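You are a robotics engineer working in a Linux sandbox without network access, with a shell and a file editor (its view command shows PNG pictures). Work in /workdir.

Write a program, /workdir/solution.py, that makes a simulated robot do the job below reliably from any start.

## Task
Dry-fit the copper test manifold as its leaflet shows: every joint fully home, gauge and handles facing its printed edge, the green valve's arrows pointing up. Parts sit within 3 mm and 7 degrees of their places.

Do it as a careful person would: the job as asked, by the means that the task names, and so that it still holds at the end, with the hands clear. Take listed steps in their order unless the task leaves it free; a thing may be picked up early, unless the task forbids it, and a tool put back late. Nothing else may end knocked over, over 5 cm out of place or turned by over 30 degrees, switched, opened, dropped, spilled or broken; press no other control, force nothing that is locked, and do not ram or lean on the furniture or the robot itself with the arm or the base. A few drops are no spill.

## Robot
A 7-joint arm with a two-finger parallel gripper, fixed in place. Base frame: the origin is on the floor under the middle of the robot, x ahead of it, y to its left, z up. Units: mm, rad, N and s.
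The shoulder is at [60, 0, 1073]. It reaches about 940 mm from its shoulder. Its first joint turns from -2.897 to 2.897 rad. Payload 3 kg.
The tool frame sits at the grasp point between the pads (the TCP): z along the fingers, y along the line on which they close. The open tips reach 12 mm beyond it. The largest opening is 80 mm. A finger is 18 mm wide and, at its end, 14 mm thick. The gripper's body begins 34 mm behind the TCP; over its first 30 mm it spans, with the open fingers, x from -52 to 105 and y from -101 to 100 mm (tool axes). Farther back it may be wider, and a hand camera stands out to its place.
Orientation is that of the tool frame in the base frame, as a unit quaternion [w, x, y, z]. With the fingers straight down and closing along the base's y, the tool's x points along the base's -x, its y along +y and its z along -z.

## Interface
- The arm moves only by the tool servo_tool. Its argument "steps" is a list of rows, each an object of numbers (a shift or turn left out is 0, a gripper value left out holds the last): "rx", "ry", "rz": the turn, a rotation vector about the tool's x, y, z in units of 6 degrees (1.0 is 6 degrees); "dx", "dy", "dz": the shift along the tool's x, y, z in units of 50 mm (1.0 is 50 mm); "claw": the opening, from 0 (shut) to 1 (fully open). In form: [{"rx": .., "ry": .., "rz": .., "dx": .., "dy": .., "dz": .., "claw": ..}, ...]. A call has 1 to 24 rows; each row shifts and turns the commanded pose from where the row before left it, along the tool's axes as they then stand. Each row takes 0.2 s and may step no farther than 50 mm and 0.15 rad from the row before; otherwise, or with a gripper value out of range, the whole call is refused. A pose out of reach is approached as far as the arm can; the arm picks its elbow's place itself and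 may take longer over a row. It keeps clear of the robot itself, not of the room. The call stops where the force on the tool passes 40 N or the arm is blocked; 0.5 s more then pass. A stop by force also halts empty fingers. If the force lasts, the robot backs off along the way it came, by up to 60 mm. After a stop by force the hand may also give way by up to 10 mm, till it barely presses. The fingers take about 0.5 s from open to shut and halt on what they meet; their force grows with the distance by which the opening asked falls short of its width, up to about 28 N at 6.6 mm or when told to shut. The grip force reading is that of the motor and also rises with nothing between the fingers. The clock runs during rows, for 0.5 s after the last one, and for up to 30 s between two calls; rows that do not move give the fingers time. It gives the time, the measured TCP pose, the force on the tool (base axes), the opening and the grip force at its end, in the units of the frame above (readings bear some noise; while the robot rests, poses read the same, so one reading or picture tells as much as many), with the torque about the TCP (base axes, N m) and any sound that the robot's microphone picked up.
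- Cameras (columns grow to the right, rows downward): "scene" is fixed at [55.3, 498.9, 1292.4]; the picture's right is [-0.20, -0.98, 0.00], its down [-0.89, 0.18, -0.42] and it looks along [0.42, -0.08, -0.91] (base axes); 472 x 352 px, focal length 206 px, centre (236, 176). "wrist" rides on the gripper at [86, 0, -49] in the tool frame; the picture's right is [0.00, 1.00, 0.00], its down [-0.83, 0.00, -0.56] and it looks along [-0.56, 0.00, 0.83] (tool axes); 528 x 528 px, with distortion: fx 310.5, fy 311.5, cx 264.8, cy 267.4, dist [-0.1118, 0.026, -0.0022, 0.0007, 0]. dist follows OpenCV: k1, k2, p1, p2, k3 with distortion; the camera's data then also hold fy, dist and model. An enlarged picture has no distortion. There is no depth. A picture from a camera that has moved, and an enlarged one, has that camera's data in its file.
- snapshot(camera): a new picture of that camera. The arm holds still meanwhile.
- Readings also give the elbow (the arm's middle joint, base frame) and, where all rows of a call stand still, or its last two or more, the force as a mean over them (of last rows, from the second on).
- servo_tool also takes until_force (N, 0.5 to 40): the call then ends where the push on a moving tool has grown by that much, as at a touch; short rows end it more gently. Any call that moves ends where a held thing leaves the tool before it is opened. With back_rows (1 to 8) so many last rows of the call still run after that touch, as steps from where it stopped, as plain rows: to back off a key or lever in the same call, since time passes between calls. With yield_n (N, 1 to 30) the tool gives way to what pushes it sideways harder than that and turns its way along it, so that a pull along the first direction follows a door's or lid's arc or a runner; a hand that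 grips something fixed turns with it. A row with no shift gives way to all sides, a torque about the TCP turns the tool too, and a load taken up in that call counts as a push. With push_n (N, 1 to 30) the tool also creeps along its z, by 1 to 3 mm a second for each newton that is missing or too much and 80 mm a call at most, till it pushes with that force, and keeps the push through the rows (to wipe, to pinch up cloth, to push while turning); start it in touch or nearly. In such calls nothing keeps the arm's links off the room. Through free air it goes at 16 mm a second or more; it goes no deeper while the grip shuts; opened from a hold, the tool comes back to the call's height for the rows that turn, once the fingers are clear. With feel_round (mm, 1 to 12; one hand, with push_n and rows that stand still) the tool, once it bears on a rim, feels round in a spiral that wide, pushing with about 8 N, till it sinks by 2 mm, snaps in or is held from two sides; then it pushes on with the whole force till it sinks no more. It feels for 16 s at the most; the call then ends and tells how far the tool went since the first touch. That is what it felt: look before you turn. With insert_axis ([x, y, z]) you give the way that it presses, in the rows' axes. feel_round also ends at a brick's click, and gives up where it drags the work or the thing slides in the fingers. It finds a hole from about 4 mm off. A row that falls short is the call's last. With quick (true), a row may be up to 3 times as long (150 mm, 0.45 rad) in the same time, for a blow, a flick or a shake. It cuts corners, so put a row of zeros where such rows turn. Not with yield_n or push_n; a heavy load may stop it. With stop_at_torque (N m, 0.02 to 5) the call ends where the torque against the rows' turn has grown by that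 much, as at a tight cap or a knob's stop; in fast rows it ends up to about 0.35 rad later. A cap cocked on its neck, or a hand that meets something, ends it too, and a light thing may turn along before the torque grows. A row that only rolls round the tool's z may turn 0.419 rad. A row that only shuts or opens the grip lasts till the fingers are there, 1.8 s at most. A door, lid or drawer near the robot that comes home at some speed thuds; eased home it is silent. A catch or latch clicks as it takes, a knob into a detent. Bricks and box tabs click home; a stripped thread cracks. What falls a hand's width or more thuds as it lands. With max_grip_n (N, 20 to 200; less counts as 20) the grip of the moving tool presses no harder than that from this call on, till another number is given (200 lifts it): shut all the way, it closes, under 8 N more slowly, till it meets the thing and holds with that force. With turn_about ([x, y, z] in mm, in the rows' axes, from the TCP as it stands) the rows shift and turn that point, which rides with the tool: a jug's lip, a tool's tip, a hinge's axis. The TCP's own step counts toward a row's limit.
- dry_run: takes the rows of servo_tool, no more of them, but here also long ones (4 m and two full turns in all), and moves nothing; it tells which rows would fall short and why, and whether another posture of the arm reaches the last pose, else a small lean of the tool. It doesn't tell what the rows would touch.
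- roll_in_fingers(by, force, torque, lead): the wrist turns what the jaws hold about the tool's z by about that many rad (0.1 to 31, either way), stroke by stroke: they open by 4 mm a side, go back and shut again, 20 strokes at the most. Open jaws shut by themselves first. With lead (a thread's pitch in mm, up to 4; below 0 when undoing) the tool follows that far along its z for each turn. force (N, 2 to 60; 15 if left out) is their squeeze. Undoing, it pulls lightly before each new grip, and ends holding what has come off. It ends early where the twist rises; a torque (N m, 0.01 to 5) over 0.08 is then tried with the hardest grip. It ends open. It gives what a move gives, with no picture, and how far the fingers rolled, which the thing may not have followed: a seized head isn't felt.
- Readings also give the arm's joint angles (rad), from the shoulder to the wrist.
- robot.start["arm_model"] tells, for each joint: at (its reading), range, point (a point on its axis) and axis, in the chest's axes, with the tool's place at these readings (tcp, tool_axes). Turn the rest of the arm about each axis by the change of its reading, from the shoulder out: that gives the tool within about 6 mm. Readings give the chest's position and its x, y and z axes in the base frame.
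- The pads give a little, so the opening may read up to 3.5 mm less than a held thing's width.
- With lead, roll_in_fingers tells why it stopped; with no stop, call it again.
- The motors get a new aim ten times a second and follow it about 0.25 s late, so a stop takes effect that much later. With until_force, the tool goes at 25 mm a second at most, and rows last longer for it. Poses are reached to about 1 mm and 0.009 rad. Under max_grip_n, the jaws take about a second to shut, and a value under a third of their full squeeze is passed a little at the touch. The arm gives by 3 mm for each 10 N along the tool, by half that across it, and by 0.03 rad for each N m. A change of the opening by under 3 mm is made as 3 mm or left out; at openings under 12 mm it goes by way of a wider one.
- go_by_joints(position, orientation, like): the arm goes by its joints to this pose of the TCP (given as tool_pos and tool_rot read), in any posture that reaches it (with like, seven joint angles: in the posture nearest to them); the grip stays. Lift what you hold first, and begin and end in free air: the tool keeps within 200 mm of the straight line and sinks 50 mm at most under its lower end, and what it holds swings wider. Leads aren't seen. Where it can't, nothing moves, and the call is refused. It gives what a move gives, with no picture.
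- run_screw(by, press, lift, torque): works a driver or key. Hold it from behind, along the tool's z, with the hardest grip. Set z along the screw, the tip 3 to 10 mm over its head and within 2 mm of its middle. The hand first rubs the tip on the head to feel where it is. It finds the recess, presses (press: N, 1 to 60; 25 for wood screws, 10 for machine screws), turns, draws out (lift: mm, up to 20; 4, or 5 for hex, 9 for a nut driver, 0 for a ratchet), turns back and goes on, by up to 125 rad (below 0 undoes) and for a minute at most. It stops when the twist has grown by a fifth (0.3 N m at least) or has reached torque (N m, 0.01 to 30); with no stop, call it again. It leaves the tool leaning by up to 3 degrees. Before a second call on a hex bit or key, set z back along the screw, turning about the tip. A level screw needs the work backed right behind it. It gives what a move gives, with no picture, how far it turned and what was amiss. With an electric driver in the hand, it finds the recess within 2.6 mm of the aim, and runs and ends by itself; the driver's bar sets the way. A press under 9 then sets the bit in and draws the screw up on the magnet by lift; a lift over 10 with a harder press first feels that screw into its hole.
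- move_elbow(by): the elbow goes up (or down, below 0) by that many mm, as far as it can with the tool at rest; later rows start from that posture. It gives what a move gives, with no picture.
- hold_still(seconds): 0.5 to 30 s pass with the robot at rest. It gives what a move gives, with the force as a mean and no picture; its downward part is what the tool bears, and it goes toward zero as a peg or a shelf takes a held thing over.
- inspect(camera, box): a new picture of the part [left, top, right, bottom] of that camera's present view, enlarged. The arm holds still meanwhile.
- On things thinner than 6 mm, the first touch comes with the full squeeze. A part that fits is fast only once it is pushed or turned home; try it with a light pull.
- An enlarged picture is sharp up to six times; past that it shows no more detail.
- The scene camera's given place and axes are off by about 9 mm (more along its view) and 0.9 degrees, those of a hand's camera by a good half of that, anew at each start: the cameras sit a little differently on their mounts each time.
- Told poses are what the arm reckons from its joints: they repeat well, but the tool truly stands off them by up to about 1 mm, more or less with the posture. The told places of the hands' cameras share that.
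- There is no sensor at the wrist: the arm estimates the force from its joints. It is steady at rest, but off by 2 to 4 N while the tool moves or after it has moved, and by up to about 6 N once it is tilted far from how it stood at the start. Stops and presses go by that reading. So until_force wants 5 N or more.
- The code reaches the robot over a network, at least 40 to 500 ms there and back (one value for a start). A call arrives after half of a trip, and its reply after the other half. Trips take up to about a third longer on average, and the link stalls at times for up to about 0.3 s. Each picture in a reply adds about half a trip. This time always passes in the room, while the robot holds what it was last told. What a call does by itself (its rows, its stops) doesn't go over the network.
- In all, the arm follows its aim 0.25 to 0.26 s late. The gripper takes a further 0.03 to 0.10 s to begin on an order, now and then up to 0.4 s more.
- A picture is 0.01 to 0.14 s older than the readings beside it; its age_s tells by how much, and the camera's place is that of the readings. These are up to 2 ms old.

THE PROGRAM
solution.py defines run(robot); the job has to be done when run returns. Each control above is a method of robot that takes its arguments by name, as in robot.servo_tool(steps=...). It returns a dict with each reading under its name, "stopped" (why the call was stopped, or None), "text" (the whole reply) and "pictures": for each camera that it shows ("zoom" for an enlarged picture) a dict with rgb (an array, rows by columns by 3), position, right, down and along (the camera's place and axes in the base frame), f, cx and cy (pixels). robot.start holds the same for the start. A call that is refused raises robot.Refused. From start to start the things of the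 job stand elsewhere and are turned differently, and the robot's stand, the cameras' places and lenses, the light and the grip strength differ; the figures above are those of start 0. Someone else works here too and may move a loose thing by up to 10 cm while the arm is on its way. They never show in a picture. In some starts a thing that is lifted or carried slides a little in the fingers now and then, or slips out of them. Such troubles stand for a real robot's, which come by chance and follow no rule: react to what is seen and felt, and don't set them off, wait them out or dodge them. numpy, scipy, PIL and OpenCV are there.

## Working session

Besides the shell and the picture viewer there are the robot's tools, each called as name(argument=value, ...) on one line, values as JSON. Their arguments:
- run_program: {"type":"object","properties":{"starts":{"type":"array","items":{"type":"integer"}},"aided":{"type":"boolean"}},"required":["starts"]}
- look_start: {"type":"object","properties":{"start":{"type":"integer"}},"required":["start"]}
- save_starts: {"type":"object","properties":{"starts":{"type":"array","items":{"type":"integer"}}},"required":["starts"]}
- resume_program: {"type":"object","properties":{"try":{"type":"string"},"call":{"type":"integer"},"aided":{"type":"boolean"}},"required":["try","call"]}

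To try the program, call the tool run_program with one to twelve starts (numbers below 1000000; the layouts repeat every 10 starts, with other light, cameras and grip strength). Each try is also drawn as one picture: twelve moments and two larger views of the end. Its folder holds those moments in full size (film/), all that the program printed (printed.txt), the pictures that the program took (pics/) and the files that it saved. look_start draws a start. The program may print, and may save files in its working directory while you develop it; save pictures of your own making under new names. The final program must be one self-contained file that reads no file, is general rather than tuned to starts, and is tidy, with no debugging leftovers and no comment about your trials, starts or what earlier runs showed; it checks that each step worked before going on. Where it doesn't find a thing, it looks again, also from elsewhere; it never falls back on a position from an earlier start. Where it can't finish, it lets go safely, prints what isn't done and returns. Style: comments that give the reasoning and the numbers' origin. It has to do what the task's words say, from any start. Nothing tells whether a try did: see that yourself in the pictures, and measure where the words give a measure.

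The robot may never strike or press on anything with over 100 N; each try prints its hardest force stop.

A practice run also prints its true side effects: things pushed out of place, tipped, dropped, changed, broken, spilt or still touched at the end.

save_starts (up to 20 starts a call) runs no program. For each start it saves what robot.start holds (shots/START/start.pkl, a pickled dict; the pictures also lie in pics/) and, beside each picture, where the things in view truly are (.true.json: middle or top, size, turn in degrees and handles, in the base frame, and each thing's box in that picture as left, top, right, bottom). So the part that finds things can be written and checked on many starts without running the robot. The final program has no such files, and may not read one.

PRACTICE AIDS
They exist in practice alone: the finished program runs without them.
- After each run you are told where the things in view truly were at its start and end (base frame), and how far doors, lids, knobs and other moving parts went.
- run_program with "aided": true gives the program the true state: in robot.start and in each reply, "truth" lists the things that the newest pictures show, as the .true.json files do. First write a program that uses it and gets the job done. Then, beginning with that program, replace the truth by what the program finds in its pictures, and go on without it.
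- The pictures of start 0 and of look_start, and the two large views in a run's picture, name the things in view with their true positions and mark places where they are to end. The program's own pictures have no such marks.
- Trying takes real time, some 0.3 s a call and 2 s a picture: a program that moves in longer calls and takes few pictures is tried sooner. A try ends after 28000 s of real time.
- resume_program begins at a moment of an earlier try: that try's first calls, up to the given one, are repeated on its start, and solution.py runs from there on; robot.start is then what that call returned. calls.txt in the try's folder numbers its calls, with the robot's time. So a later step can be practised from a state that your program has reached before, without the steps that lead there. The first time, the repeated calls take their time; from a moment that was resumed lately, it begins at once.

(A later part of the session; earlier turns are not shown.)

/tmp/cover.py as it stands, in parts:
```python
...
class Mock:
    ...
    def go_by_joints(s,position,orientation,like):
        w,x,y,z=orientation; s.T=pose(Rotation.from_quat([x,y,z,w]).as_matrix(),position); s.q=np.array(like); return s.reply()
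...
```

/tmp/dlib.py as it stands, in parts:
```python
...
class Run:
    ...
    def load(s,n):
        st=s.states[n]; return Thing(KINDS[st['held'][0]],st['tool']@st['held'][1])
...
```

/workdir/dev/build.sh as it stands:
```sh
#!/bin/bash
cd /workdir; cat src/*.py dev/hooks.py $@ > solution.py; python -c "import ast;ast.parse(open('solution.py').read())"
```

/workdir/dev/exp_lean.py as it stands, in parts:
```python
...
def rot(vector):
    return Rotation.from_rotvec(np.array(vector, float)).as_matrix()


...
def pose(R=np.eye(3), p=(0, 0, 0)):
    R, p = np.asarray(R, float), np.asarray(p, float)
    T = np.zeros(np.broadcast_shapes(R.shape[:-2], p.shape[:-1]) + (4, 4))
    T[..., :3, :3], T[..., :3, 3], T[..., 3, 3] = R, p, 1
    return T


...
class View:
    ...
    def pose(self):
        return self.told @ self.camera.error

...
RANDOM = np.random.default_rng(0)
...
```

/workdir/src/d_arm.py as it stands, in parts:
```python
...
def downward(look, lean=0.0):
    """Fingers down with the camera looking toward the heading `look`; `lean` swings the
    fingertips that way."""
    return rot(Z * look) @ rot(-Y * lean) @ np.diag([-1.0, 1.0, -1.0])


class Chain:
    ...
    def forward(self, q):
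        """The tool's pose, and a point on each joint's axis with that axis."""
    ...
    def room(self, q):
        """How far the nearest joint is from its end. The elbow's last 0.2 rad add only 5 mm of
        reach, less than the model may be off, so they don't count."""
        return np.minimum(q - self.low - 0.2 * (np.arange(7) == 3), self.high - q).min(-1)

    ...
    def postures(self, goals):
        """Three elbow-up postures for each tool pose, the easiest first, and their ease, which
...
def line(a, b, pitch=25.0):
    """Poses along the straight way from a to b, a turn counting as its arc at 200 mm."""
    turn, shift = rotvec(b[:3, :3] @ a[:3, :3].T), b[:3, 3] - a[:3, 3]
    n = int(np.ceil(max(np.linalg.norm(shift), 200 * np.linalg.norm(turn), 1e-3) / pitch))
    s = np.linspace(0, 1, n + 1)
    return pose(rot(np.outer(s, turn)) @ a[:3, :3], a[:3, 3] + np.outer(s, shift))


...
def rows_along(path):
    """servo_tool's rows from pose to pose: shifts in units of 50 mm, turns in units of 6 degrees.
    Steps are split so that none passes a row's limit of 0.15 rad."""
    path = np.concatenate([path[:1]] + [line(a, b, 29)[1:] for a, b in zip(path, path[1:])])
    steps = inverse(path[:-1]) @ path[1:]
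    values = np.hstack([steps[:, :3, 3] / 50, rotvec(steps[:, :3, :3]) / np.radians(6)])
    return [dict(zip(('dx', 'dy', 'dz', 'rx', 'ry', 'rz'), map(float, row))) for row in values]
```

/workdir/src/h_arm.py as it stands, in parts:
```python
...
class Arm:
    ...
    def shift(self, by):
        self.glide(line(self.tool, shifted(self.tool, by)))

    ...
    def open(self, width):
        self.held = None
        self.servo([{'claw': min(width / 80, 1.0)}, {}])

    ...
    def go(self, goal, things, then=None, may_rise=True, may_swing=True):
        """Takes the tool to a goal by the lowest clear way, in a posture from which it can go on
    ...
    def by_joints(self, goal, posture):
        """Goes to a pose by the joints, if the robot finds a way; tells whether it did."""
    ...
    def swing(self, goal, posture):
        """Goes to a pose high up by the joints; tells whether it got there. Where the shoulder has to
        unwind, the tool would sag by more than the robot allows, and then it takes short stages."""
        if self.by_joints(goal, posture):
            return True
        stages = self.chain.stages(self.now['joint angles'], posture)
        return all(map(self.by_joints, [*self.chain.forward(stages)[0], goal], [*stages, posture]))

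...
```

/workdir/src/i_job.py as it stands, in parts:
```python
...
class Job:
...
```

View /workdir/view/a.png

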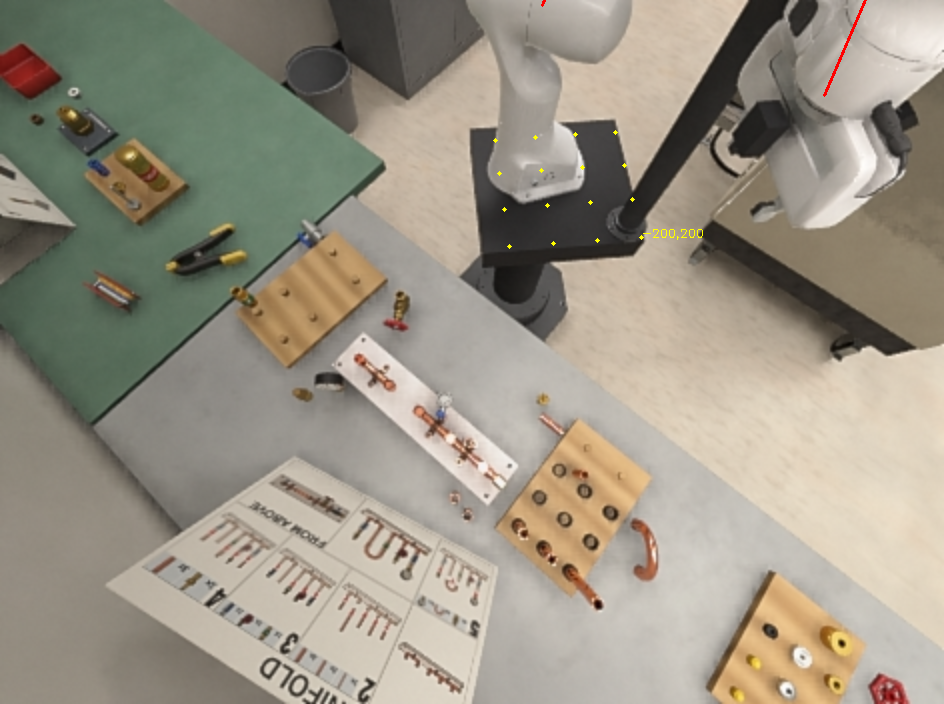

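```bash
cd /workdir && cat > dev/exp6.py <<'E'
def run(robot):
    job=Job(robot); arm=job.arm; ch=arm.chain
    def show(tag): print(tag, np.round(arm.now['tool_pos']), np.round(arm.now['joint angles'],2), arm.now['stopped'], [l for l in arm.now['text'].split('\n') if 'reach' in l or 'allow' in l])
    show('start')
    az=np.radians(60); goal=pose(downward(az,-0.15), ch.shoulder+rot(Z*az)@(430,0,10))
    q=ch.postures(goal[None])[0][0][0]
    r=robot.dry_run(steps=rows_along(line(arm.tool,goal,200))[:24]); print(r['text'][:600])
    x,y,z,w=Rotation.from_matrix(goal[:3,:3]).as_quat().tolist()
    for like in (dict(like=q.tolist()),{}):
        try:
            arm.now=robot.go_by_joints(position=goal[:3,3].tolist(),orientation=[w,x,y,z],**like); show('joints'); print(arm.now['t']); return
        except robot.Refused as e: print('refused',e)
    arm.now=robot.move_elbow(by=200); show('elbow')
E
bash dev/build.sh dev/exp6.py
```

```text
(no output)
```

run_program(starts=[8451], aided=true)

```text
start 8451: the program ran to its end; ended at 1 s after 4 calls; force stops 0; side effects: none; picture: runs/069_start8451/film.png
truly, at the start (base frame, mm): short copper riser middle [66.0, 592.0, 738.0], turned -135.0 degrees; blue ball cock middle [266.0, 544.0, 779.0], turned 162.0 degrees; short copper riser middle [225.0, 615.0, 774.0], turned -116.0 degrees; manifold gauge middle [473.0, 483.0, 770.0], turned 178.0 degrees; medium copper riser middle [152.0, 760.0, 785.0], turned -45.0 degrees; wheel valve middle [344.0, 342.0, 757.0], turned 163.0 degrees; hose tail middle [78.0, 545.0, 755.0], turned -53.0 degrees; medium copper riser middle [113.0, 799.0, 785.0], turned -45.0 degrees; check valve middle [648.0, 296.0, 777.0], turned 132.0 degrees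; short copper riser middle [237.0, 734.0, 755.0], turned 47.0 degrees; return bend middle [-56.0, 817.0, 763.0], turned 82.0 degrees; long copper riser middle [74.0, 838.0, 821.0], turned -45.0 degrees; short copper riser middle [257.0, 704.0, 755.0], turned 28.0 degrees; blue ball cock middle [539.0, 137.0, 742.0], turned 39.0 degrees; short copper riser middle [36.0, 684.0, 773.0], turned 4.0 degrees; air silencer middle [535.0, 497.0, 755.0], turned 31.0 degrees
truly, at the end (base frame, mm): short copper riser middle [66.0, 592.0, 738.0], turned -135.0 degrees; blue ball cock middle [266.0, 544.0, 779.0], turned 162.0 degrees; short copper riser middle [225.0, 615.0, 774.0], turned -116.0 degrees; manifold gauge middle [473.0, 483.0, 770.0], turned 178.0 degrees; medium copper riser middle [152.0, 760.0, 785.0], turned -45.0 degrees; wheel valve middle [344.0, 342.0, 757.0], turned 163.0 degrees; hose tail middle [78.0, 545.0, 755.0], turned -53.0 degrees; medium copper riser middle [113.0, 799.0, 785.0], turned -45.0 degrees; check valve middle [648.0, 296.0, 777.0], turned 132.0 degrees; short copper riser middle [237.0, 734.0, 755.0], turned 47.0 degrees; return bend middle [-56.0, 817.0, 763.0], turned 82.0 degrees; long copper riser middle [74.0, 838.0, 821.0], turned -45.0 degrees; short copper riser middle [257.0, 704.0, 755.0], turned 28.0 degrees; blue ball cock middle [539.0, 137.0, 742.0], turned 39.0 degrees; short copper riser middle [36.0, 684.0, 773.0], turned 4.0 degrees; air silencer middle [535.0, 497.0, 755.0], turned 31.0 degrees
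start [-125.  357. 1100.] [ 0.96 -0.82  0.9   2.43  0.62  1.35  1.51] None []
would fall short: row 3, 4, 5, 6, 7, 8, 9, 10, 11, 12, 13, 14, 15 (row 3: the arm would meet the robot's body; short by 17.0 mm and 0.052 rad; another posture of the arm reaches the last pose)
refused it found no way there; nothing moved
refused it found no way there; nothing moved
elbow [-125.  357. 1100.] [ 0.96 -0.82  0.9   2.43  0.62  1.35  1.51] None ['out of reach, approached as far as the arm can: row 1']
```

save_starts(starts=[9001,9011,9021,9031,9041,9051,9061,9071,9081,9091,9006,9016,9026,9036,9046,9056,9066,9076,9086,9096])

```text
shots/9001: start.pkl, pics/000_scene.true.json, pics/000_wrist.true.json
shots/9011: start.pkl, pics/000_scene.true.json, pics/000_wrist.true.json
shots/9021: start.pkl, pics/000_scene.true.json, pics/000_wrist.true.json
shots/9031: start.pkl, pics/000_scene.true.json, pics/000_wrist.true.json
shots/9041: start.pkl, pics/000_scene.true.json, pics/000_wrist.true.json
shots/9051: start.pkl, pics/000_scene.true.json, pics/000_wrist.true.json
shots/9061: start.pkl, pics/000_scene.true.json, pics/000_wrist.true.json
shots/9071: start.pkl, pics/000_scene.true.json, pics/000_wrist.true.json
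shots/9081: start.pkl, pics/000_scene.true.json, pics/000_wrist.true.json
shots/9091: start.pkl, pics/000_scene.true.json, pics/000_wrist.true.json
shots/9006: start.pkl, pics/000_scene.true.json, pics/000_wrist.true.json
shots/9016: start.pkl, pics/000_scene.true.json, pics/000_wrist.true.json
shots/9026: start.pkl, pics/000_scene.true.json, pics/000_wrist.true.json
shots/9036: start.pkl, pics/000_scene.true.json, pics/000_wrist.true.json
shots/9046: start.pkl, pics/000_scene.true.json, pics/000_wrist.true.json
shots/9056: start.pkl, pics/000_scene.true.json, pics/000_wrist.true.json
shots/9066: start.pkl, pics/000_scene.true.json, pics/000_wrist.true.json
shots/9076: start.pkl, pics/000_scene.true.json, pics/000_wrist.true.json
shots/9086: start.pkl, pics/000_scene.true.json, pics/000_wrist.true.json
shots/9096: start.pkl, pics/000_scene.true.json, pics/000_wrist.true.json
```

```bash
cd /workdir && python - <<'E'
import pickle,glob,numpy as np
rows={}
for f in glob.glob('/workdir/shots/*/start.pkl')+glob.glob('/workdir/runs/*/start.pkl'):
    s=pickle.load(open(f,'rb')); n=f.split('/')[-2].split('start')[-1]
    p=s['tool_pos']; az=np.degrees(np.arctan2(p[1],p[0]-60))
    rows[n]=(round(az),p,s['joint angles'])
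print(len(rows))
for n,r in sorted(rows.items(),key=lambda r:-r[1][0])[:16]: print(n,r)
print(sorted(r[0] for r in rows.values())[:6])
E
```

```text
113
8451 (117, [-125.0, 356.9, 1100.1], [0.96, -0.815, 0.899, 2.428, 0.623, 1.346, 1.511])
81 (110, [-93.8, 426.3, 1052.5], [1.384, -0.298, 0.51, 2.405, 0.171, 1.007, 1.784])
126 (109, [-80.7, 402.6, 1006.4], [1.461, -0.307, 0.443, 2.552, 0.169, 0.878, 1.777])
9056 (107, [-67.2, 404.9, 1054.7], [1.436, -0.387, 0.417, 2.487, 0.182, 1.019, 1.731])
11 (107, [-65.3, 405.6, 1035.9], [1.436, -0.361, 0.421, 2.517, 0.178, 0.963, 1.731])
106 (107, [-67.1, 405.0, 1052.8], [1.436, -0.384, 0.419, 2.491, 0.18, 1.012, 1.731])
9041 (105, [-71.3, 480.0, 1057.5], [0.73, -0.278, 1.054, 2.253, 0.284, 1.047, 1.625])
9051 (105, [-47.9, 407.8, 1030.8], [1.25, -0.389, 0.564, 2.529, 0.25, 0.962, 1.635])
104 (105, [-71.0, 481.6, 1081.4], [0.695, -0.328, 1.063, 2.206, 0.318, 1.121, 1.592])
20 (100, [-12.8, 401.1, 1076.3], [1.047, -0.541, 0.642, 2.487, 0.347, 1.127, 1.459])
130 (99, [-5.9, 402.4, 1030.9], [1.061, -0.469, 0.651, 2.564, 0.333, 0.99, 1.47])
4 (98, [3.2, 407.2, 1052.0], [1.044, -0.485, 0.628, 2.522, 0.323, 1.047, 1.449])
9066 (97, [-2.6, 490.2, 1000.9], [1.012, -0.091, 0.682, 2.346, 0.073, 0.867, 1.644])
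9036 (97, [5.3, 463.8, 1038.7], [0.895, -0.281, 0.764, 2.381, 0.236, 0.977, 1.506])
0 (95, [26.1, 412.9, 1028.8], [1.028, -0.426, 0.607, 2.552, 0.291, 0.967, 1.424])
9076 (94, [21.2, 551.2, 1031.8], [1.642, 0.054, -0.002, 2.107, 0.0, 0.981, 1.641])
[-42, -35, -23, -19, -18, -15]
```

```bash
cd /workdir && cat > dev/exp6.py <<'E'
def stretch_up(self):
    chain=self.chain
    for k in range(20):
        q = self.now['joint angles'] + RANDOM.uniform(-0.35, 0.35, (400, 7)) * (np.arange(400) > 0)[:, None]
        tools, points, _ = chain.forward(q)
        elbow, wrist = (np.linalg.norm((points[:, i] - chain.shoulder)[:, :2], axis=1) for i in (3, 5))
        print(k, self.now['t'], _N[0], np.round(self.now['tool_pos']), q[0].round(2), points[0,3].round(), points[0,5].round())
        if max(elbow[0], wrist[0]) < 130:
            return True
        gains = points[:, 5, 2] - elbow - wrist + 300 * np.minimum(chain.room(q), 0.4)
        rising = np.flatnonzero((tools[:, 2, 3] > tools[0, 2, 3] - 60 * (tools[0, 2, 3] > self.ceiling + 200)) & (chain.room(q) > 0.1))
        any(self.by_joints(tools[i], q[i]) for i in rising[np.argsort(-gains[rising])][:60])
def run(robot):
    job=Job(robot); arm=job.arm; ch=arm.chain
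    az=np.radians(60); goal=pose(downward(az,-0.15), ch.shoulder+rot(Z*az)@(430,0,10))
    q=ch.postures(goal[None])[0][0][0]
    arm.shift(Z*1)
    try: arm.go(goal, [])
    except Mishap as e: print(e)
    print(stretch_up(arm))
    print(arm.swing(goal,q), arm.now['t'], _N[0], arm.now['tool_pos'], arm.now['joint angles'])
E
bash dev/build.sh dev/exp6.py
```

```text
(no output)
```

run_program(starts=[8451], aided=true)

```text
start 8451: the program ran to its end; ended at 81 s after 1160 calls; force stops 0; side effects: none; picture: runs/071_start8451/film.png
truly, at the start (base frame, mm): short copper riser middle [66.0, 592.0, 738.0], turned -135.0 degrees; blue ball cock middle [266.0, 544.0, 779.0], turned 162.0 degrees; short copper riser middle [225.0, 615.0, 774.0], turned -116.0 degrees; manifold gauge middle [473.0, 483.0, 770.0], turned 178.0 degrees; medium copper riser middle [152.0, 760.0, 785.0], turned -45.0 degrees; wheel valve middle [344.0, 342.0, 757.0], turned 163.0 degrees; hose tail middle [78.0, 545.0, 755.0], turned -53.0 degrees; medium copper riser middle [113.0, 799.0, 785.0], turned -45.0 degrees; check valve middle [648.0, 296.0, 777.0], turned 132.0 degrees; short copper riser middle [237.0, 734.0, 755.0], turned 47.0 degrees; return bend middle [-56.0, 817.0, 763.0], turned 82.0 degrees; long copper riser middle [74.0, 838.0, 821.0], turned -45.0 degrees; short copper riser middle [257.0, 704.0, 755.0], turned 28.0 degrees; blue ball cock middle [539.0, 137.0, 742.0], turned 39.0 degrees; short copper riser middle [36.0, 684.0, 773.0], turned 4.0 degrees; air silencer middle [535.0, 497.0, 755.0], turned 31.0 degrees
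truly, at the end (base frame, mm): short copper riser middle [66.0, 592.0, 738.0], turned -135.0 degrees; blue ball cock middle [266.0, 544.0, 779.0], turned 162.0 degrees; short copper riser middle [225.0, 615.0, 774.0], turned -116.0 degrees; manifold gauge middle [473.0, 483.0, 770.0], turned 178.0 degrees; medium copper riser middle [152.0, 760.0, 785.0], turned -45.0 degrees; wheel valve middle [344.0, 342.0, 757.0], turned 163.0 degrees; hose tail middle [78.0, 545.0, 755.0], turned -53.0 degrees; medium copper riser middle [113.0, 799.0, 785.0], turned -45.0 degrees; check valve middle [648.0, 296.0, 777.0], turned 132.0 degrees; short copper riser middle [237.0, 734.0, 755.0], turned 47.0 degrees; return bend middle [-56.0, 817.0, 763.0], turned 82.0 degrees; long copper riser middle [74.0, 838.0, 821.0], turned -45.0 degrees; short copper riser middle [257.0, 704.0, 755.0], turned 28.0 degrees; blue ball cock middle [539.0, 137.0, 742.0], turned 39.0 degrees; short copper riser middle [36.0, 684.0, 773.0], turned 4.0 degrees; air silencer middle [535.0, 497.0, 755.0], turned 31.0 degrees
the arm fell short of a pose
0 2.8 2 [ -75.  382. 1099.] [ 0.42 -1.26  1.03  2.35  0.96  1.72  0.94] [-232.  -53. 1209.] [-117.  309. 1307.]
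1 5.0 18 [ -70.  307. 1218.] [ 0.55 -1.13  0.75  2.19  0.67  1.99  0.61] [-192.  -87. 1262.] [-101.  254. 1434.]
2 5.0 78 [ -70.  307. 1218.] [ 0.55 -1.13  0.75  2.19  0.67  1.99  0.61] [-192.  -87. 1262.] [-101.  254. 1434.]
3 5.0 138 [ -70.  307. 1218.] [ 0.55 -1.13  0.75  2.19  0.67  1.99  0.61] [-192.  -87. 1262.] [-101.  254. 1434.]
4 5.0 198 [ -70.  307. 1218.] [ 0.55 -1.13  0.75  2.19  0.67  1.99  0.61] [-192.  -87. 1262.] [-101.  254. 1434.]
5 5.0 258 [ -70.  307. 1218.] [ 0.55 -1.13  0.75  2.19  0.67  1.99  0.61] [-192.  -87. 1262.] [-101.  254. 1434.]
6 5.0 318 [ -70.  307. 1218.] [ 0.55 -1.13  0.75  2.19  0.67  1.99  0.61] [-192.  -87. 1262.] [-101.  254. 1434.]
7 5.0 378 [ -70.  307. 1218.] [ 0.55 -1.13  0.75  2.19  0.67  1.99  0.61] [-192.  -87. 1262.] [-101.  254. 1434.]
8 5.0 438 [ -70.  307. 1218.] [ 0.55 -1.13  0.75  2.19  0.67  1.99  0.61] [-192.  -87. 1262.] [-101.  254. 1434.]
9 5.0 498 [ -70.  307. 1218.] [ 0.55 -1.13  0.75  2.19  0.67  1.99  0.61] [-192.  -87. 1262.] [-101.  254. 1434.]
10 5.0 558 [ -70.  307. 1218.] [ 0.55 -1.13  0.75  2.19  0.67  1.99  0.61] [-192.  -87. 1262.] [-101.  254. 1434.]
11 5.0 618 [ -70.  307. 1218.] [ 0.55 -1.13  0.75  2.19  0.67  1.99  0.61] [-192.  -87. 1262.] [-101.  254. 1434.]
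12 5.0 678 [ -70.  307. 1218.] [ 0.55 -1.13  0.75  2.19  0.67  1.99  0.61] [-192.  -87. 1262.] [-101.  254. 1434.]
13 5.0 738 [ -70.  307. 1218.] [ 0.55 -1.13  0.75  2.19  0.67  1.99  0.61] [-192.  -87. 1262.] [-101.  254. 1434.]
14 5.0 798 [ -70.  307. 1218.] [ 0.55 -1.13  0.75  2.19  0.67  1.99  0.61] [-192.  -87. 1262.] [-101.  254. 1434.]
15 5.0 858 [ -70.  307. 1218.] [ 0.55 -1.13  0.75  2.19  0.67  1.99  0.61] [-192.  -87. 1262.] [-101.  254. 1434.]
16 5.0 918 [ -70.  307. 1218.] [ 0.55 -1.13  0.75  2.19  0.67  1.99  0.61] [-192.  -87. 1262.] [-101.  254. 1434.]
17 5.0 978 [ -70.  307. 1218.] [ 0.55 -1.13  0.75  2.19  0.67  1.99  0.61] [-192.  -87. 1262.] [-101.  254. 1434.]
18 5.0 1038 [ -70.  307. 1218.] [ 0.55 -1.13  0.75  2.19  0.67  1.99  0.61] [-192.  -87. 1262.] [-101.  254. 1434.]
19 5.0 1098 [ -70.  307. 1218.] [ 0.55 -1.13  0.75  2.19  0.67  1.99  0.61] [-192.  -87. 1262.] [-101.  254. 1434.]
None
False 5.0 1160 [-69.5, 307.1, 1218.2] [0.545, -1.133, 0.747, 2.194, 0.667, 1.991, 0.614]
```

```bash
cd /workdir && ls src dev/bak | head -60 && cat dev/exp6.py && ls runs | tail -15
```

```text
dev/bak:
final_046.py
final_050.py
final_056.py
final_057.py
final_065.py
src_015
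src_021
src_026
src_033
src_035
src_040
src_042
src_043
src_044
src_049
src_056
src_057
src_065

src:
a_geom.py
b_models.py
c_view.py
d_arm.py
e_search.py
f_scene.py
g_plan.py
h_arm.py
i_job.py
def stretch_up(self):
    chain=self.chain
    for k in range(20):
        q = self.now['joint angles'] + RANDOM.uniform(-0.35, 0.35, (400, 7)) * (np.arange(400) > 0)[:, None]
        tools, points, _ = chain.forward(q)
        elbow, wrist = (np.linalg.norm((points[:, i] - chain.shoulder)[:, :2], axis=1) for i in (3, 5))
        print(k, self.now['t'], _N[0], np.round(self.now['tool_pos']), q[0].round(2), points[0,3].round(), points[0,5].round())
        if max(elbow[0], wrist[0]) < 130:
            return True
        gains = points[:, 5, 2] - elbow - wrist + 300 * np.minimum(chain.room(q), 0.4)
        rising = np.flatnonzero((tools[:, 2, 3] > tools[0, 2, 3] - 60 * (tools[0, 2, 3] > self.ceiling + 200)) & (chain.room(q) > 0.1))
        any(self.by_joints(tools[i], q[i]) for i in rising[np.argsort(-gains[rising])][:60])
def run(robot):
    job=Job(robot); arm=job.arm; ch=arm.chain
    az=np.radians(60); goal=pose(downward(az,-0.15), ch.shoulder+rot(Z*az)@(430,0,10))
    q=ch.postures(goal[None])[0][0][0]
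    arm.shift(Z*1)
    try: arm.go(goal, [])
    except Mishap as e: print(e)
    print(stretch_up(arm))
    print(arm.swing(goal,q), arm.now['t'], _N[0], arm.now['tool_pos'], arm.now['joint angles'])
058_start7349
059_start7346
060_start7346
062_start7343
063_start7343
064_start7343
065_start8450
065_start8451
065_start8452
065_start8453
065_start8454
067_start8451
068_start8451
069_start8451
071_start8451
```

```bash
cd /workdir && cp dev/bak/final_065.py solution.py && cat src/d_arm.py && sed -n 1,330p src/h_arm.py
```

```text
# ----------------------------------------------------------------------------- arm

def downward(look, lean=0.0):
    """Fingers down with the camera looking toward the heading `look`; `lean` swings the
    fingertips that way."""
    return rot(Z * look) @ rot(-Y * lean) @ np.diag([-1.0, 1.0, -1.0])


class Chain:
    """The arm's kinematics from the model that the robot reports, for many postures at once."""

    def __init__(self, start):
        model = start['arm_model']
        chest = pose(np.array(start['chest axes']).T, start['chest position'])
        self.at = np.array(model['at'])
        self.low, self.high = np.array(model['range']).T
        self.low[3] = max(self.low[3], 0.5)     # the controller never straightens the elbow further
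        self.points = apply(chest, model['point'])
        self.axes = unit(np.array(model['axis']) @ chest[:3, :3].T)
        self.tool = chest @ pose(Rotation.from_matrix(np.array(model['tool_axes']).T).as_matrix(),
                                 model['tcp'])
        self.shoulder = self.points[0]
        self.bones = np.linalg.norm(self.points[[0, 5]] - self.points[3], axis=1)
        self.wrist = apply(inverse(self.tool), self.points[5])

    def forward(self, q):
        """The tool's pose, and a point on each joint's axis with that axis."""
        T, points, axes = np.tile(np.eye(4), (len(q), 1, 1)), [], []
        for point, axis, turn in zip(self.points, self.axes, (q - self.at).T):
            points.append(T[:, :3, :3] @ point + T[:, :3, 3])
            axes.append(T[:, :3, :3] @ axis)
            R = rot(np.outer(turn, axis))
            T = T @ pose(R, point - R @ point)
        return T @ self.tool, np.stack(points, 1), np.stack(axes, 1)

    def room(self, q):
        """How far the nearest joint is from its end. The elbow's last 0.2 rad add only 5 mm of
        reach, less than the model may be off, so they don't count."""
        return np.minimum(q - self.low - 0.2 * (np.arange(7) == 3), self.high - q).min(-1)

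    def most_room(self, places, fingers):
        """The elbow's room at best, with the TCP at these places and the fingers in these directions.
        The wrist may be anywhere on a circle round the hand."""
        offset = places + self.wrist[2] * fingers - self.shoulder
        along = np.sum(offset * fingers, -1)
        aside = np.sqrt(np.maximum(np.sum(offset ** 2, -1) - along ** 2, 0)) - np.hypot(*self.wrist[:2])
        bend = np.arccos(np.clip((along ** 2 + aside ** 2 - self.bones @ self.bones) / (2 * self.bones.prod()), -1, 1))
        return bend - 0.23      # the arm is straight at 0.47

    def solve(self, q, goals, rounds, tidy=0.0):
        """Damped least squares from q toward the goals. With `tidy` the spare freedom keeps the
        elbow up and the joints off their ends. Gives the postures and what is left over (mm,
        a turn counting as its arc at 300 mm)."""
        for i in range(rounds + 1):
            T, points, axes = self.forward(q)
            miss = np.hstack([goals[:, :3, 3] - T[:, :3, 3],
                              300 * rotvec(goals[:, :3, :3] @ np.swapaxes(T[:, :3, :3], 1, 2))])
            left = np.linalg.norm(miss, axis=1)
            if i == rounds:
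                return q, left
            Jt = np.concatenate([np.cross(axes, T[:, None, :3, 3] - points), 300 * axes], 2)
            J = np.swapaxes(Jt, 1, 2)
            undo = Jt @ np.linalg.inv(J @ Jt + np.eye(6) * (25 + 0.02 * left[:, None, None] ** 2))
            wish = np.maximum(self.low + 0.6 - q, 0) - np.maximum(q - self.high + 0.6, 0)
            wish[:, 2] -= 0.4 * q[:, 2]
            wish *= tidy * (i < rounds - 3)
            step = wish + (undo @ (miss[..., None] - J @ wish[..., None]))[..., 0]
            q = np.clip(q + step / np.maximum(np.abs(step).max(1, keepdims=True) / 0.5, 1), self.low, self.high)

    def ease(self, q):
        """A posture's room up to 0.5, less something for an elbow far to the side, and for a wrist
        that is turned over or bent back past straight: from there the fingers can't be set upright."""
        elbow = np.abs(q[..., 2])
        wrist = np.maximum(np.abs(q[..., 4]) - 1.7, 0) + np.maximum(0.1 - q[..., 5], 0)
        return np.minimum(self.room(q), 0.5) - 0.04 * elbow - 0.3 * np.maximum(elbow - 0.9, 0) - 0.8 * wrist

    def postures(self, goals):
        """Three elbow-up postures for each tool pose, the easiest first, and their ease, which
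        is -1 where the pose is out of reach."""
        q = np.tile([0, 0.3, 0, 2.0, 0, 0.8, 0], (len(goals), 3, 1))
        q[..., 0] = heading((goals[:, :3, 3] - 200 * goals[:, :3, 2] - self.shoulder).T)[:, None]
        q[..., 4] = 0, 1.2, -1.2
        q[..., 6] = np.clip(-self.roll(goals)[:, None] - 0.7 * q[..., 4], self.low[6], self.high[6])
        q, left = self.solve(q.reshape(-1, 7), goals.repeat(3, 0), 22, tidy=0.6)
        ease = np.where((left < 1) & (self.room(q) > 0.08), self.ease(q), -1)
        order = np.argsort(-ease.reshape(-1, 3), 1) + 3 * np.arange(len(goals))[:, None]
        return q[order], ease[order]

    def stages(self, a, b):
        """Five postures on the way from a to b, with the elbow opened as far as it takes to keep the
        tool from sagging. The wrist bends by as much, so that the fingers keep their direction."""
        q = np.linspace(a, b, 7)[:, None] + np.outer(np.arange(0, 0.9, 0.03), [0, 0, 0, -1, 0, 1, 0])
        heights = self.forward(q.reshape(-1, 7))[0][:, 2, 3].reshape(7, -1)
        return q[range(7), np.minimum(heights, heights[[0, -1], 0].min()).argmax(1)][1:-1]

    def polar(self, T):
        """A tool pose as azimuth, radius and height about the shoulder, its lean (two numbers,
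        along and across the radius) and its roll. The roll is wrapped opposite the middle of the
        last joint's range, so that going straight between such numbers never winds the wrist up."""
        offset = T[..., :3, 3] - self.shoulder
        azimuth = np.arctan2(offset[..., 1], offset[..., 0])
        R = rot(-azimuth[..., None] * Z) @ T[..., :3, :3]
        lean = unit(np.cross(-Z, R[..., 2])) * angle_between(-Z, R[..., 2])[..., None]
        upright = rot(-lean) @ R
        middle = -(self.low[6] + self.high[6]) / 2
        roll = middle + wrap(np.arctan2(-upright[..., 1, 0], -upright[..., 0, 0]) - middle)
        return np.stack([azimuth, np.hypot(offset[..., 0], offset[..., 1]), T[..., 2, 3],
                         lean[..., 0], lean[..., 1], roll], -1)

    def roll(self, T):
        return self.polar(T)[..., 5]

    def cartesian(self, numbers):
        azimuth, radius, height, u, v, roll = numbers.T
        R = (rot(np.outer(azimuth, Z)) @ rot(np.column_stack([u, v, 0 * u])) @ rot(np.outer(roll, Z))
             @ downward(0))
        return pose(R, np.column_stack([self.shoulder[0] + radius * np.cos(azimuth),
                                        self.shoulder[1] + radius * np.sin(azimuth), height]))

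    def arc(self, a, b, pitch=25.0):
        """Poses from a to b, going round the robot rather than past it."""
        a, b = self.polar(a), self.polar(b)
        span = np.abs(b - a) * [max(a[1], b[1]), 1, 1, 200, 200, 200]
        n = int(np.ceil(max(np.linalg.norm(span[:3]), np.linalg.norm(span[3:]), 1) / pitch))
        return self.cartesian(a + np.outer(np.linspace(0, 1, n + 1), b - a))

    def follow(self, q, path):
        """The postures along a path if the joints move as little as they can; None if it fails."""
        postures, q = [], np.array([q], float)
        for goal in path:
            q, left = self.solve(q, goal[None], 3)
            if left[0] > 3:
                return None
            postures.append(q[0])
        return np.array(postures)


def line(a, b, pitch=25.0):
    """Poses along the straight way from a to b, a turn counting as its arc at 200 mm."""
    turn, shift = rotvec(b[:3, :3] @ a[:3, :3].T), b[:3, 3] - a[:3, 3]
    n = int(np.ceil(max(np.linalg.norm(shift), 200 * np.linalg.norm(turn), 1e-3) / pitch))
    s = np.linspace(0, 1, n + 1)
    return pose(rot(np.outer(s, turn)) @ a[:3, :3], a[:3, 3] + np.outer(s, shift))


def backward(legs):
    return [leg[::-1] for leg in legs[::-1]]


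def rows_along(path):
    """servo_tool's rows from pose to pose: shifts in units of 50 mm, turns in units of 6 degrees.
    Steps are split so that none passes a row's limit of 0.15 rad."""
    path = np.concatenate([path[:1]] + [line(a, b, 29)[1:] for a, b in zip(path, path[1:])])
    steps = inverse(path[:-1]) @ path[1:]
    values = np.hstack([steps[:, :3, 3] / 50, rotvec(steps[:, :3, :3]) / np.radians(6)])
    return [dict(zip(('dx', 'dy', 'dz', 'rx', 'ry', 'rz'), map(float, row))) for row in values]


# ----------------------------------------------------------------------------- moving

class Mishap(Exception):
    """A step went otherwise than planned; the job looks afresh and tries again."""


class Dropped(Mishap):
    """The fingers are empty when they shouldn't be."""


class Refusal(Mishap):
    """The robot turned a call down, and nothing moved."""


class Arm:
    """The robot's calls, with a check of each reply."""

    def __init__(self, robot):
        self.robot, self.now = robot, robot.start
        self.chain = Chain(robot.start)
        self.planner = Planner(self.chain)
        self.lens = robot.start['pictures']['wrist']
        self.camera = Camera(inverse(self.tool) @ told_pose(self.lens))
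        self.held = None    # the part between the fingers, posed in the tool's frame
        self.ceiling = self.chain.shoulder[2]       # a height at which the hand clears everything

    @property
    def tool(self):
        w, x, y, z = self.now['tool_rot']
        return pose(Rotation.from_quat([x, y, z, w]).as_matrix(), self.now['tool_pos'])

    @property
    def opening(self):
        return self.now['grip_width']

    @property
    def loose_opening(self):
        """The opening that frees what the fingers are shut on."""
        return min(self.opening + PLAY, 80)

    @property
    def load(self):
        """The held part in the base frame."""
        return Thing(self.held.kind, self.tool @ self.held.pose)

    def call(self, control, **arguments):
        before = self.opening
        try:
            self.now = control(**arguments)
        except self.robot.Refused as refusal:
            raise Refusal(f'the robot refused a move ({refusal})') from None
        trace(self, arguments)  # dev
        if self.held and (self.opening < min(before - 7, 6) or 'left the tool' in self.now['text']):
            raise Dropped(f'the {self.held.kind.name} slipped out of the fingers')

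    def servo(self, rows, **options):
        self.call(self.robot.servo_tool, steps=rows, **options)

    def feel(self, path, force):
        """Goes along a path till the push has grown by the force; True if it has."""
        rows = rows_along(path)
        for first in range(0, len(rows), 24):
            self.servo(rows[first:first + 24], **({'until_force': force} if force else {}))
            if self.now['stopped']:
                return True
            if 'out of reach' in self.now['text']:
                self.planner.refused.append(path[-1])
                raise Mishap('the arm fell short of a pose')
        return False

    def land(self, goal, force, pitch, early):
        """Goes to a pose by touch; True if it got to within `early` of it. The force reading jumps
        by a few newtons as the arm starts, so a stop before that has to come twice to count."""
        for _ in range(2):
            self.feel(line(self.tool, goal, pitch), force)
            if np.linalg.norm((self.tool - goal)[:3, 3]) < early:
                return True
            log('  early', (self.tool - goal)[:3, 3], self.now['force'], self.now['stopped'])  # dev
        return False

    def glide(self, path):
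        """Goes along a path that should be free."""
        if self.feel(path, None):
            raise Mishap(f"the arm was stopped on its way ({self.now['stopped']})")

    def shift(self, by):
        self.glide(line(self.tool, shifted(self.tool, by)))

    def settle(self, goal):
        """Takes out what is left between the tool and a pose close by."""
        self.glide(line(self.tool, goal, 12))

    def open(self, width):
        self.held = None
        self.servo([{'claw': min(width / 80, 1.0)}, {}])

    def shut(self):
        self.servo([{'claw': 0.0}, {}, {}, {}])

    def outline(self):
        """Points on the fingers and on what they hold."""
        points = hand_points(self.opening)
        return points if self.held is None else np.vstack([points, self.held.skin(5)])

    @property
    def headroom(self):
        """The height at which the hand and its load clear everything."""
        return self.ceiling + (self.held.kind.height if self.held else 0)

    def go(self, goal, things, then=None, may_rise=True, may_swing=True):
        """Takes the tool to a goal by the lowest clear way, in a posture from which it can go on
        to the pose `then`. Rows let the elbow drift toward the joints' ends; where that would
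        cramp the arm, it goes high over everything by its joints, into a fresh posture."""
        planner, start, now = self.planner, self.tool, self.now['joint angles']
        then, points = goal if then is None else then, self.outline()
        (fresh,), (ease,) = self.chain.postures(then[None])
        cramped = []
        for legs, posture in planner.routes(now, start, goal, then, points, things, self.headroom):
            if self.chain.ease(posture) > min(ease[0] - 0.1, 0.08 if self.held else 0.22):
                return self.travel(legs)
            cramped.append((self.chain.ease(posture), legs))
        # The way down is found backward from a good posture at its end, so it leads to that.
        up = planner.way_up(now, start, points, things, self.headroom)
        for posture in fresh[ease > -1] if up and may_swing else ():
            before = self.chain.follow(posture, line(then, goal))
            if before is not None and (down := planner.way_up(before[-1], goal, points, things, self.headroom)):
                self.travel(up[0])
                if self.swing(down[0][-1][-1], down[1]):
                    return self.travel(backward(down[0]))
                return self.go(goal, things, then, may_rise=False, may_swing=False)
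        if cramped:
            return self.travel(max(cramped, key=lambda route: route[0])[1])
        if may_rise and not up:
            self.rise(things)
            return self.go(goal, things, then, may_rise=False)
        planner.refused.append(then)
        raise Mishap('no clear way was found for the hand')

    def rise(self, things):
        """Takes the hand up over everything; out of a tight spot, it first goes in small steps."""
        for _ in range(20):
            here = self.now['joint angles'], self.tool, self.outline(), things
            if up := self.planner.way_up(*here, self.headroom):
                return self.travel(up[0])
            if (step := self.planner.wriggle(*here)) is not None:
                log('wriggle', (step - self.tool)[:3, 3])  # dev
                self.settle(step)
        raise Mishap('the hand is hemmed in')

    def by_joints(self, goal, posture):
        """Goes to a pose by the joints, if the robot finds a way; tells whether it did."""
        x, y, z, w = Rotation.from_matrix(goal[:3, :3]).as_quat().tolist()
        try:
            self.call(self.robot.go_by_joints, position=goal[:3, 3].tolist(), orientation=[w, x, y, z],
                      like=posture.tolist())
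        except Refusal:
            log('refused', self.now['joint angles'], posture)  # dev
            return False
        if self.now['stopped']:
            raise Mishap(f"the arm was stopped on its way ({self.now['stopped']})")
        return True

    def swing(self, goal, posture):
        """Goes to a pose high up by the joints; tells whether it got there. Where the shoulder has to
        unwind, the tool would sag by more than the robot allows, and then it takes short stages."""
        if self.by_joints(goal, posture):
            return True
        stages = self.chain.stages(self.now['joint angles'], posture)
        return all(map(self.by_joints, [*self.chain.forward(stages)[0], goal], [*stages, posture]))

    def travel(self, legs):
        """One call for each leg, since the arm cuts the corners within a call."""
        for leg in legs:
            if np.abs(leg[-1] - self.tool)[:3].dot([100, 100, 100, 1]).max() > 1.5:
                self.glide(np.concatenate([self.tool[None], leg[1:]]))

    def picture(self, point=None, radius=None):
        """The hand camera's whole view, or the part of it within a radius of a point."""
        if point is None:
            return self.camera.take(self.robot.snapshot(camera='wrist')['pictures']['wrist'], self.opening)
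        return self.picture_of(point[None], radius)

    def picture_of(self, points, margin):
        """An enlarged picture that shows these points, with a margin (mm) round each."""
        local = apply(inverse(self.tool @ self.camera.in_tool @ self.camera.error), points)
        size, scale = len(self.lens['rgb']), self.lens['f'] / np.maximum(local[:, 2:], 40)
        centre = self.lens['cx'], self.lens['cy']
        low, high = (np.clip(centre + edge((local[:, :2] + side * margin) * scale, 0), 0, size)
                     for edge, side in ((np.min, -1), (np.max, 1)))
        half = max((high - low).max() / 2, size / 12)     # it's sharp up to six times
        middle = np.clip((low + high) / 2, half, size - half)
        box = [int(round(edge)) for edge in (*(middle - half), *(middle + half))]
        return self.camera.take(self.robot.inspect(camera='wrist', box=box)['pictures']['zoom'], self.opening)
```

```bash
cd /workdir && cat runs/071_start8451/printed.txt | head -40; grep -n "def get_bearings" -A45 src/i_job.py
```

```text
the arm fell short of a pose
0 2.8 2 [ -75.  382. 1099.] [ 0.42 -1.26  1.03  2.35  0.96  1.72  0.94] [-232.  -53. 1209.] [-117.  309. 1307.]
1 5.0 18 [ -70.  307. 1218.] [ 0.55 -1.13  0.75  2.19  0.67  1.99  0.61] [-192.  -87. 1262.] [-101.  254. 1434.]
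2 5.0 78 [ -70.  307. 1218.] [ 0.55 -1.13  0.75  2.19  0.67  1.99  0.61] [-192.  -87. 1262.] [-101.  254. 1434.]
3 5.0 138 [ -70.  307. 1218.] [ 0.55 -1.13  0.75  2.19  0.67  1.99  0.61] [-192.  -87. 1262.] [-101.  254. 1434.]
4 5.0 198 [ -70.  307. 1218.] [ 0.55 -1.13  0.75  2.19  0.67  1.99  0.61] [-192.  -87. 1262.] [-101.  254. 1434.]
5 5.0 258 [ -70.  307. 1218.] [ 0.55 -1.13  0.75  2.19  0.67  1.99  0.61] [-192.  -87. 1262.] [-101.  254. 1434.]
6 5.0 318 [ -70.  307. 1218.] [ 0.55 -1.13  0.75  2.19  0.67  1.99  0.61] [-192.  -87. 1262.] [-101.  254. 1434.]
7 5.0 378 [ -70.  307. 1218.] [ 0.55 -1.13  0.75  2.19  0.67  1.99  0.61] [-192.  -87. 1262.] [-101.  254. 1434.]
8 5.0 438 [ -70.  307. 1218.] [ 0.55 -1.13  0.75  2.19  0.67  1.99  0.61] [-192.  -87. 1262.] [-101.  254. 1434.]
9 5.0 498 [ -70.  307. 1218.] [ 0.55 -1.13  0.75  2.19  0.67  1.99  0.61] [-192.  -87. 1262.] [-101.  254. 1434.]
10 5.0 558 [ -70.  307. 1218.] [ 0.55 -1.13  0.75  2.19  0.67  1.99  0.61] [-192.  -87. 1262.] [-101.  254. 1434.]
11 5.0 618 [ -70.  307. 1218.] [ 0.55 -1.13  0.75  2.19  0.67  1.99  0.61] [-192.  -87. 1262.] [-101.  254. 1434.]
12 5.0 678 [ -70.  307. 1218.] [ 0.55 -1.13  0.75  2.19  0.67  1.99  0.61] [-192.  -87. 1262.] [-101.  254. 1434.]
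13 5.0 738 [ -70.  307. 1218.] [ 0.55 -1.13  0.75  2.19  0.67  1.99  0.61] [-192.  -87. 1262.] [-101.  254. 1434.]
14 5.0 798 [ -70.  307. 1218.] [ 0.55 -1.13  0.75  2.19  0.67  1.99  0.61] [-192.  -87. 1262.] [-101.  254. 1434.]
15 5.0 858 [ -70.  307. 1218.] [ 0.55 -1.13  0.75  2.19  0.67  1.99  0.61] [-192.  -87. 1262.] [-101.  254. 1434.]
16 5.0 918 [ -70.  307. 1218.] [ 0.55 -1.13  0.75  2.19  0.67  1.99  0.61] [-192.  -87. 1262.] [-101.  254. 1434.]
17 5.0 978 [ -70.  307. 1218.] [ 0.55 -1.13  0.75  2.19  0.67  1.99  0.61] [-192.  -87. 1262.] [-101.  254. 1434.]
18 5.0 1038 [ -70.  307. 1218.] [ 0.55 -1.13  0.75  2.19  0.67  1.99  0.61] [-192.  -87. 1262.] [-101.  254. 1434.]
19 5.0 1098 [ -70.  307. 1218.] [ 0.55 -1.13  0.75  2.19  0.67  1.99  0.61] [-192.  -87. 1262.] [-101.  254. 1434.]
None
False 5.0 1160 [-69.5, 307.1, 1218.2] [0.545, -1.133, 0.747, 2.194, 0.667, 1.991, 0.614]
80:    def get_bearings(self):
81-        """Finds the manifold, calibrates the camera on it and surveys the bench."""
82-        arm, shoulder = self.arm, self.arm.chain.shoulder
83-        arm.shift(Z * max(arm.ceiling - 30 - arm.tool[2, 3], 1))
84-        pads = []
85-        for opening, box in ((24, [165, 320, 365, 520]), (80, [90, 178, 440, 528])):
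86-            arm.open(opening)
87-            pads.append(arm.camera.take(arm.robot.inspect(camera='wrist', box=box)['pictures']['zoom'], arm.opening))
88-        views, manifold = [], None
89-        for azimuths in ((60, 22, -16), (-55, 3, 41, 100), (-95, 140)):
90-            for azimuth in np.radians(azimuths):
91-                place = shoulder + rot(Z * azimuth) @ (430, 0, 10)
92-                arm.go(pose(downward(azimuth, -0.15), place), [])
93-                views.append(arm.picture())
94-            arm.camera.cast = arm.camera.cast + bench_tint(views)
95-            manifold = find_manifold(views)
96-            if manifold:
97-                break
98-        else:
99-            raise Lost('the manifold was not found')
100-        scene = self.scene = Scene(manifold)
101-        self.planner.bench = scene.bench
102-        for _ in range(3):
103-            for x in (400, 190, -30, -240, -440):
104-                views += self.overview(apply(manifold.pose, (x, -30, 30)), 3)
105-            arm.camera.cast = arm.camera.cast + bench_tint(views)
106-            scene.manifold = calibrate(arm.camera, manifold, views, pads)
107-            if scene.manifold.merit > 0.5:
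108-                break
109-            arm.camera.error = np.eye(4)
110-            manifold = scene.manifold = find_manifold(views) or manifold
111-        else:
112-            raise Lost('the pictures of the manifold do not agree')
113-        self.planner.bench, arm.ceiling = scene.bench, scene.bench + 340
114-        scene.find_furniture(views)
115-        scene.review(views, apply(scene.manifold.pose, (-40, -40, 55)), (1100, 560, 100))
116-        scene.map_bench(views)
117-        report(self)  # dev
118-
119-    def search_near(self, point):
120-        """Looks over the bench round a point for parts that have been moved or have fallen."""
121-        middle = np.append(point[:2], self.scene.bench + 30)
122-        before = list(self.scene.loose)  # dev
123-        self.scene.review(self.overview(middle, 4), middle + 40 * Z, (520, 520, 130))
124-        log('search_near', [(t.kind.name, self.scene.local(t.centre).round(), round(t.merit, 2)) for t in self.scene.loose if t not in before])  # dev
125-
```

```bash
cd /workdir && ls runs/065_start8451 runs/065_start8451/film | head -40; cat runs/065_start8451/calls.txt | head -20
```

```text
runs/065_start8451:
calls.txt
film
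film.png
pics
printed.txt
solution.py

runs/065_start8451/film:
00_0s.png
01_0s.png
02_6s.png
03_6s.png
04_6s.png
05_11s.png
06_11s.png
07_18s.png
08_18s.png
09_18s.png
10_18s.png
11_18s.png
1 0.8 s servo_tool
2 2.1 s servo_tool
3 2.2 s inspect
4 3.6 s servo_tool
5 3.7 s inspect
6 5.8 s servo_tool
7 6.5 s servo_tool
8 8.2 s servo_tool
9 8.2 s inspect
10 9.6 s servo_tool
11 9.7 s inspect
12 10.5 s servo_tool
13 11.3 s servo_tool
14 12.5 s servo_tool
15 12.6 s inspect
16 13.8 s servo_tool
17 13.8 s inspect
18 15.6 s servo_tool
19 18.0 s servo_tool
```

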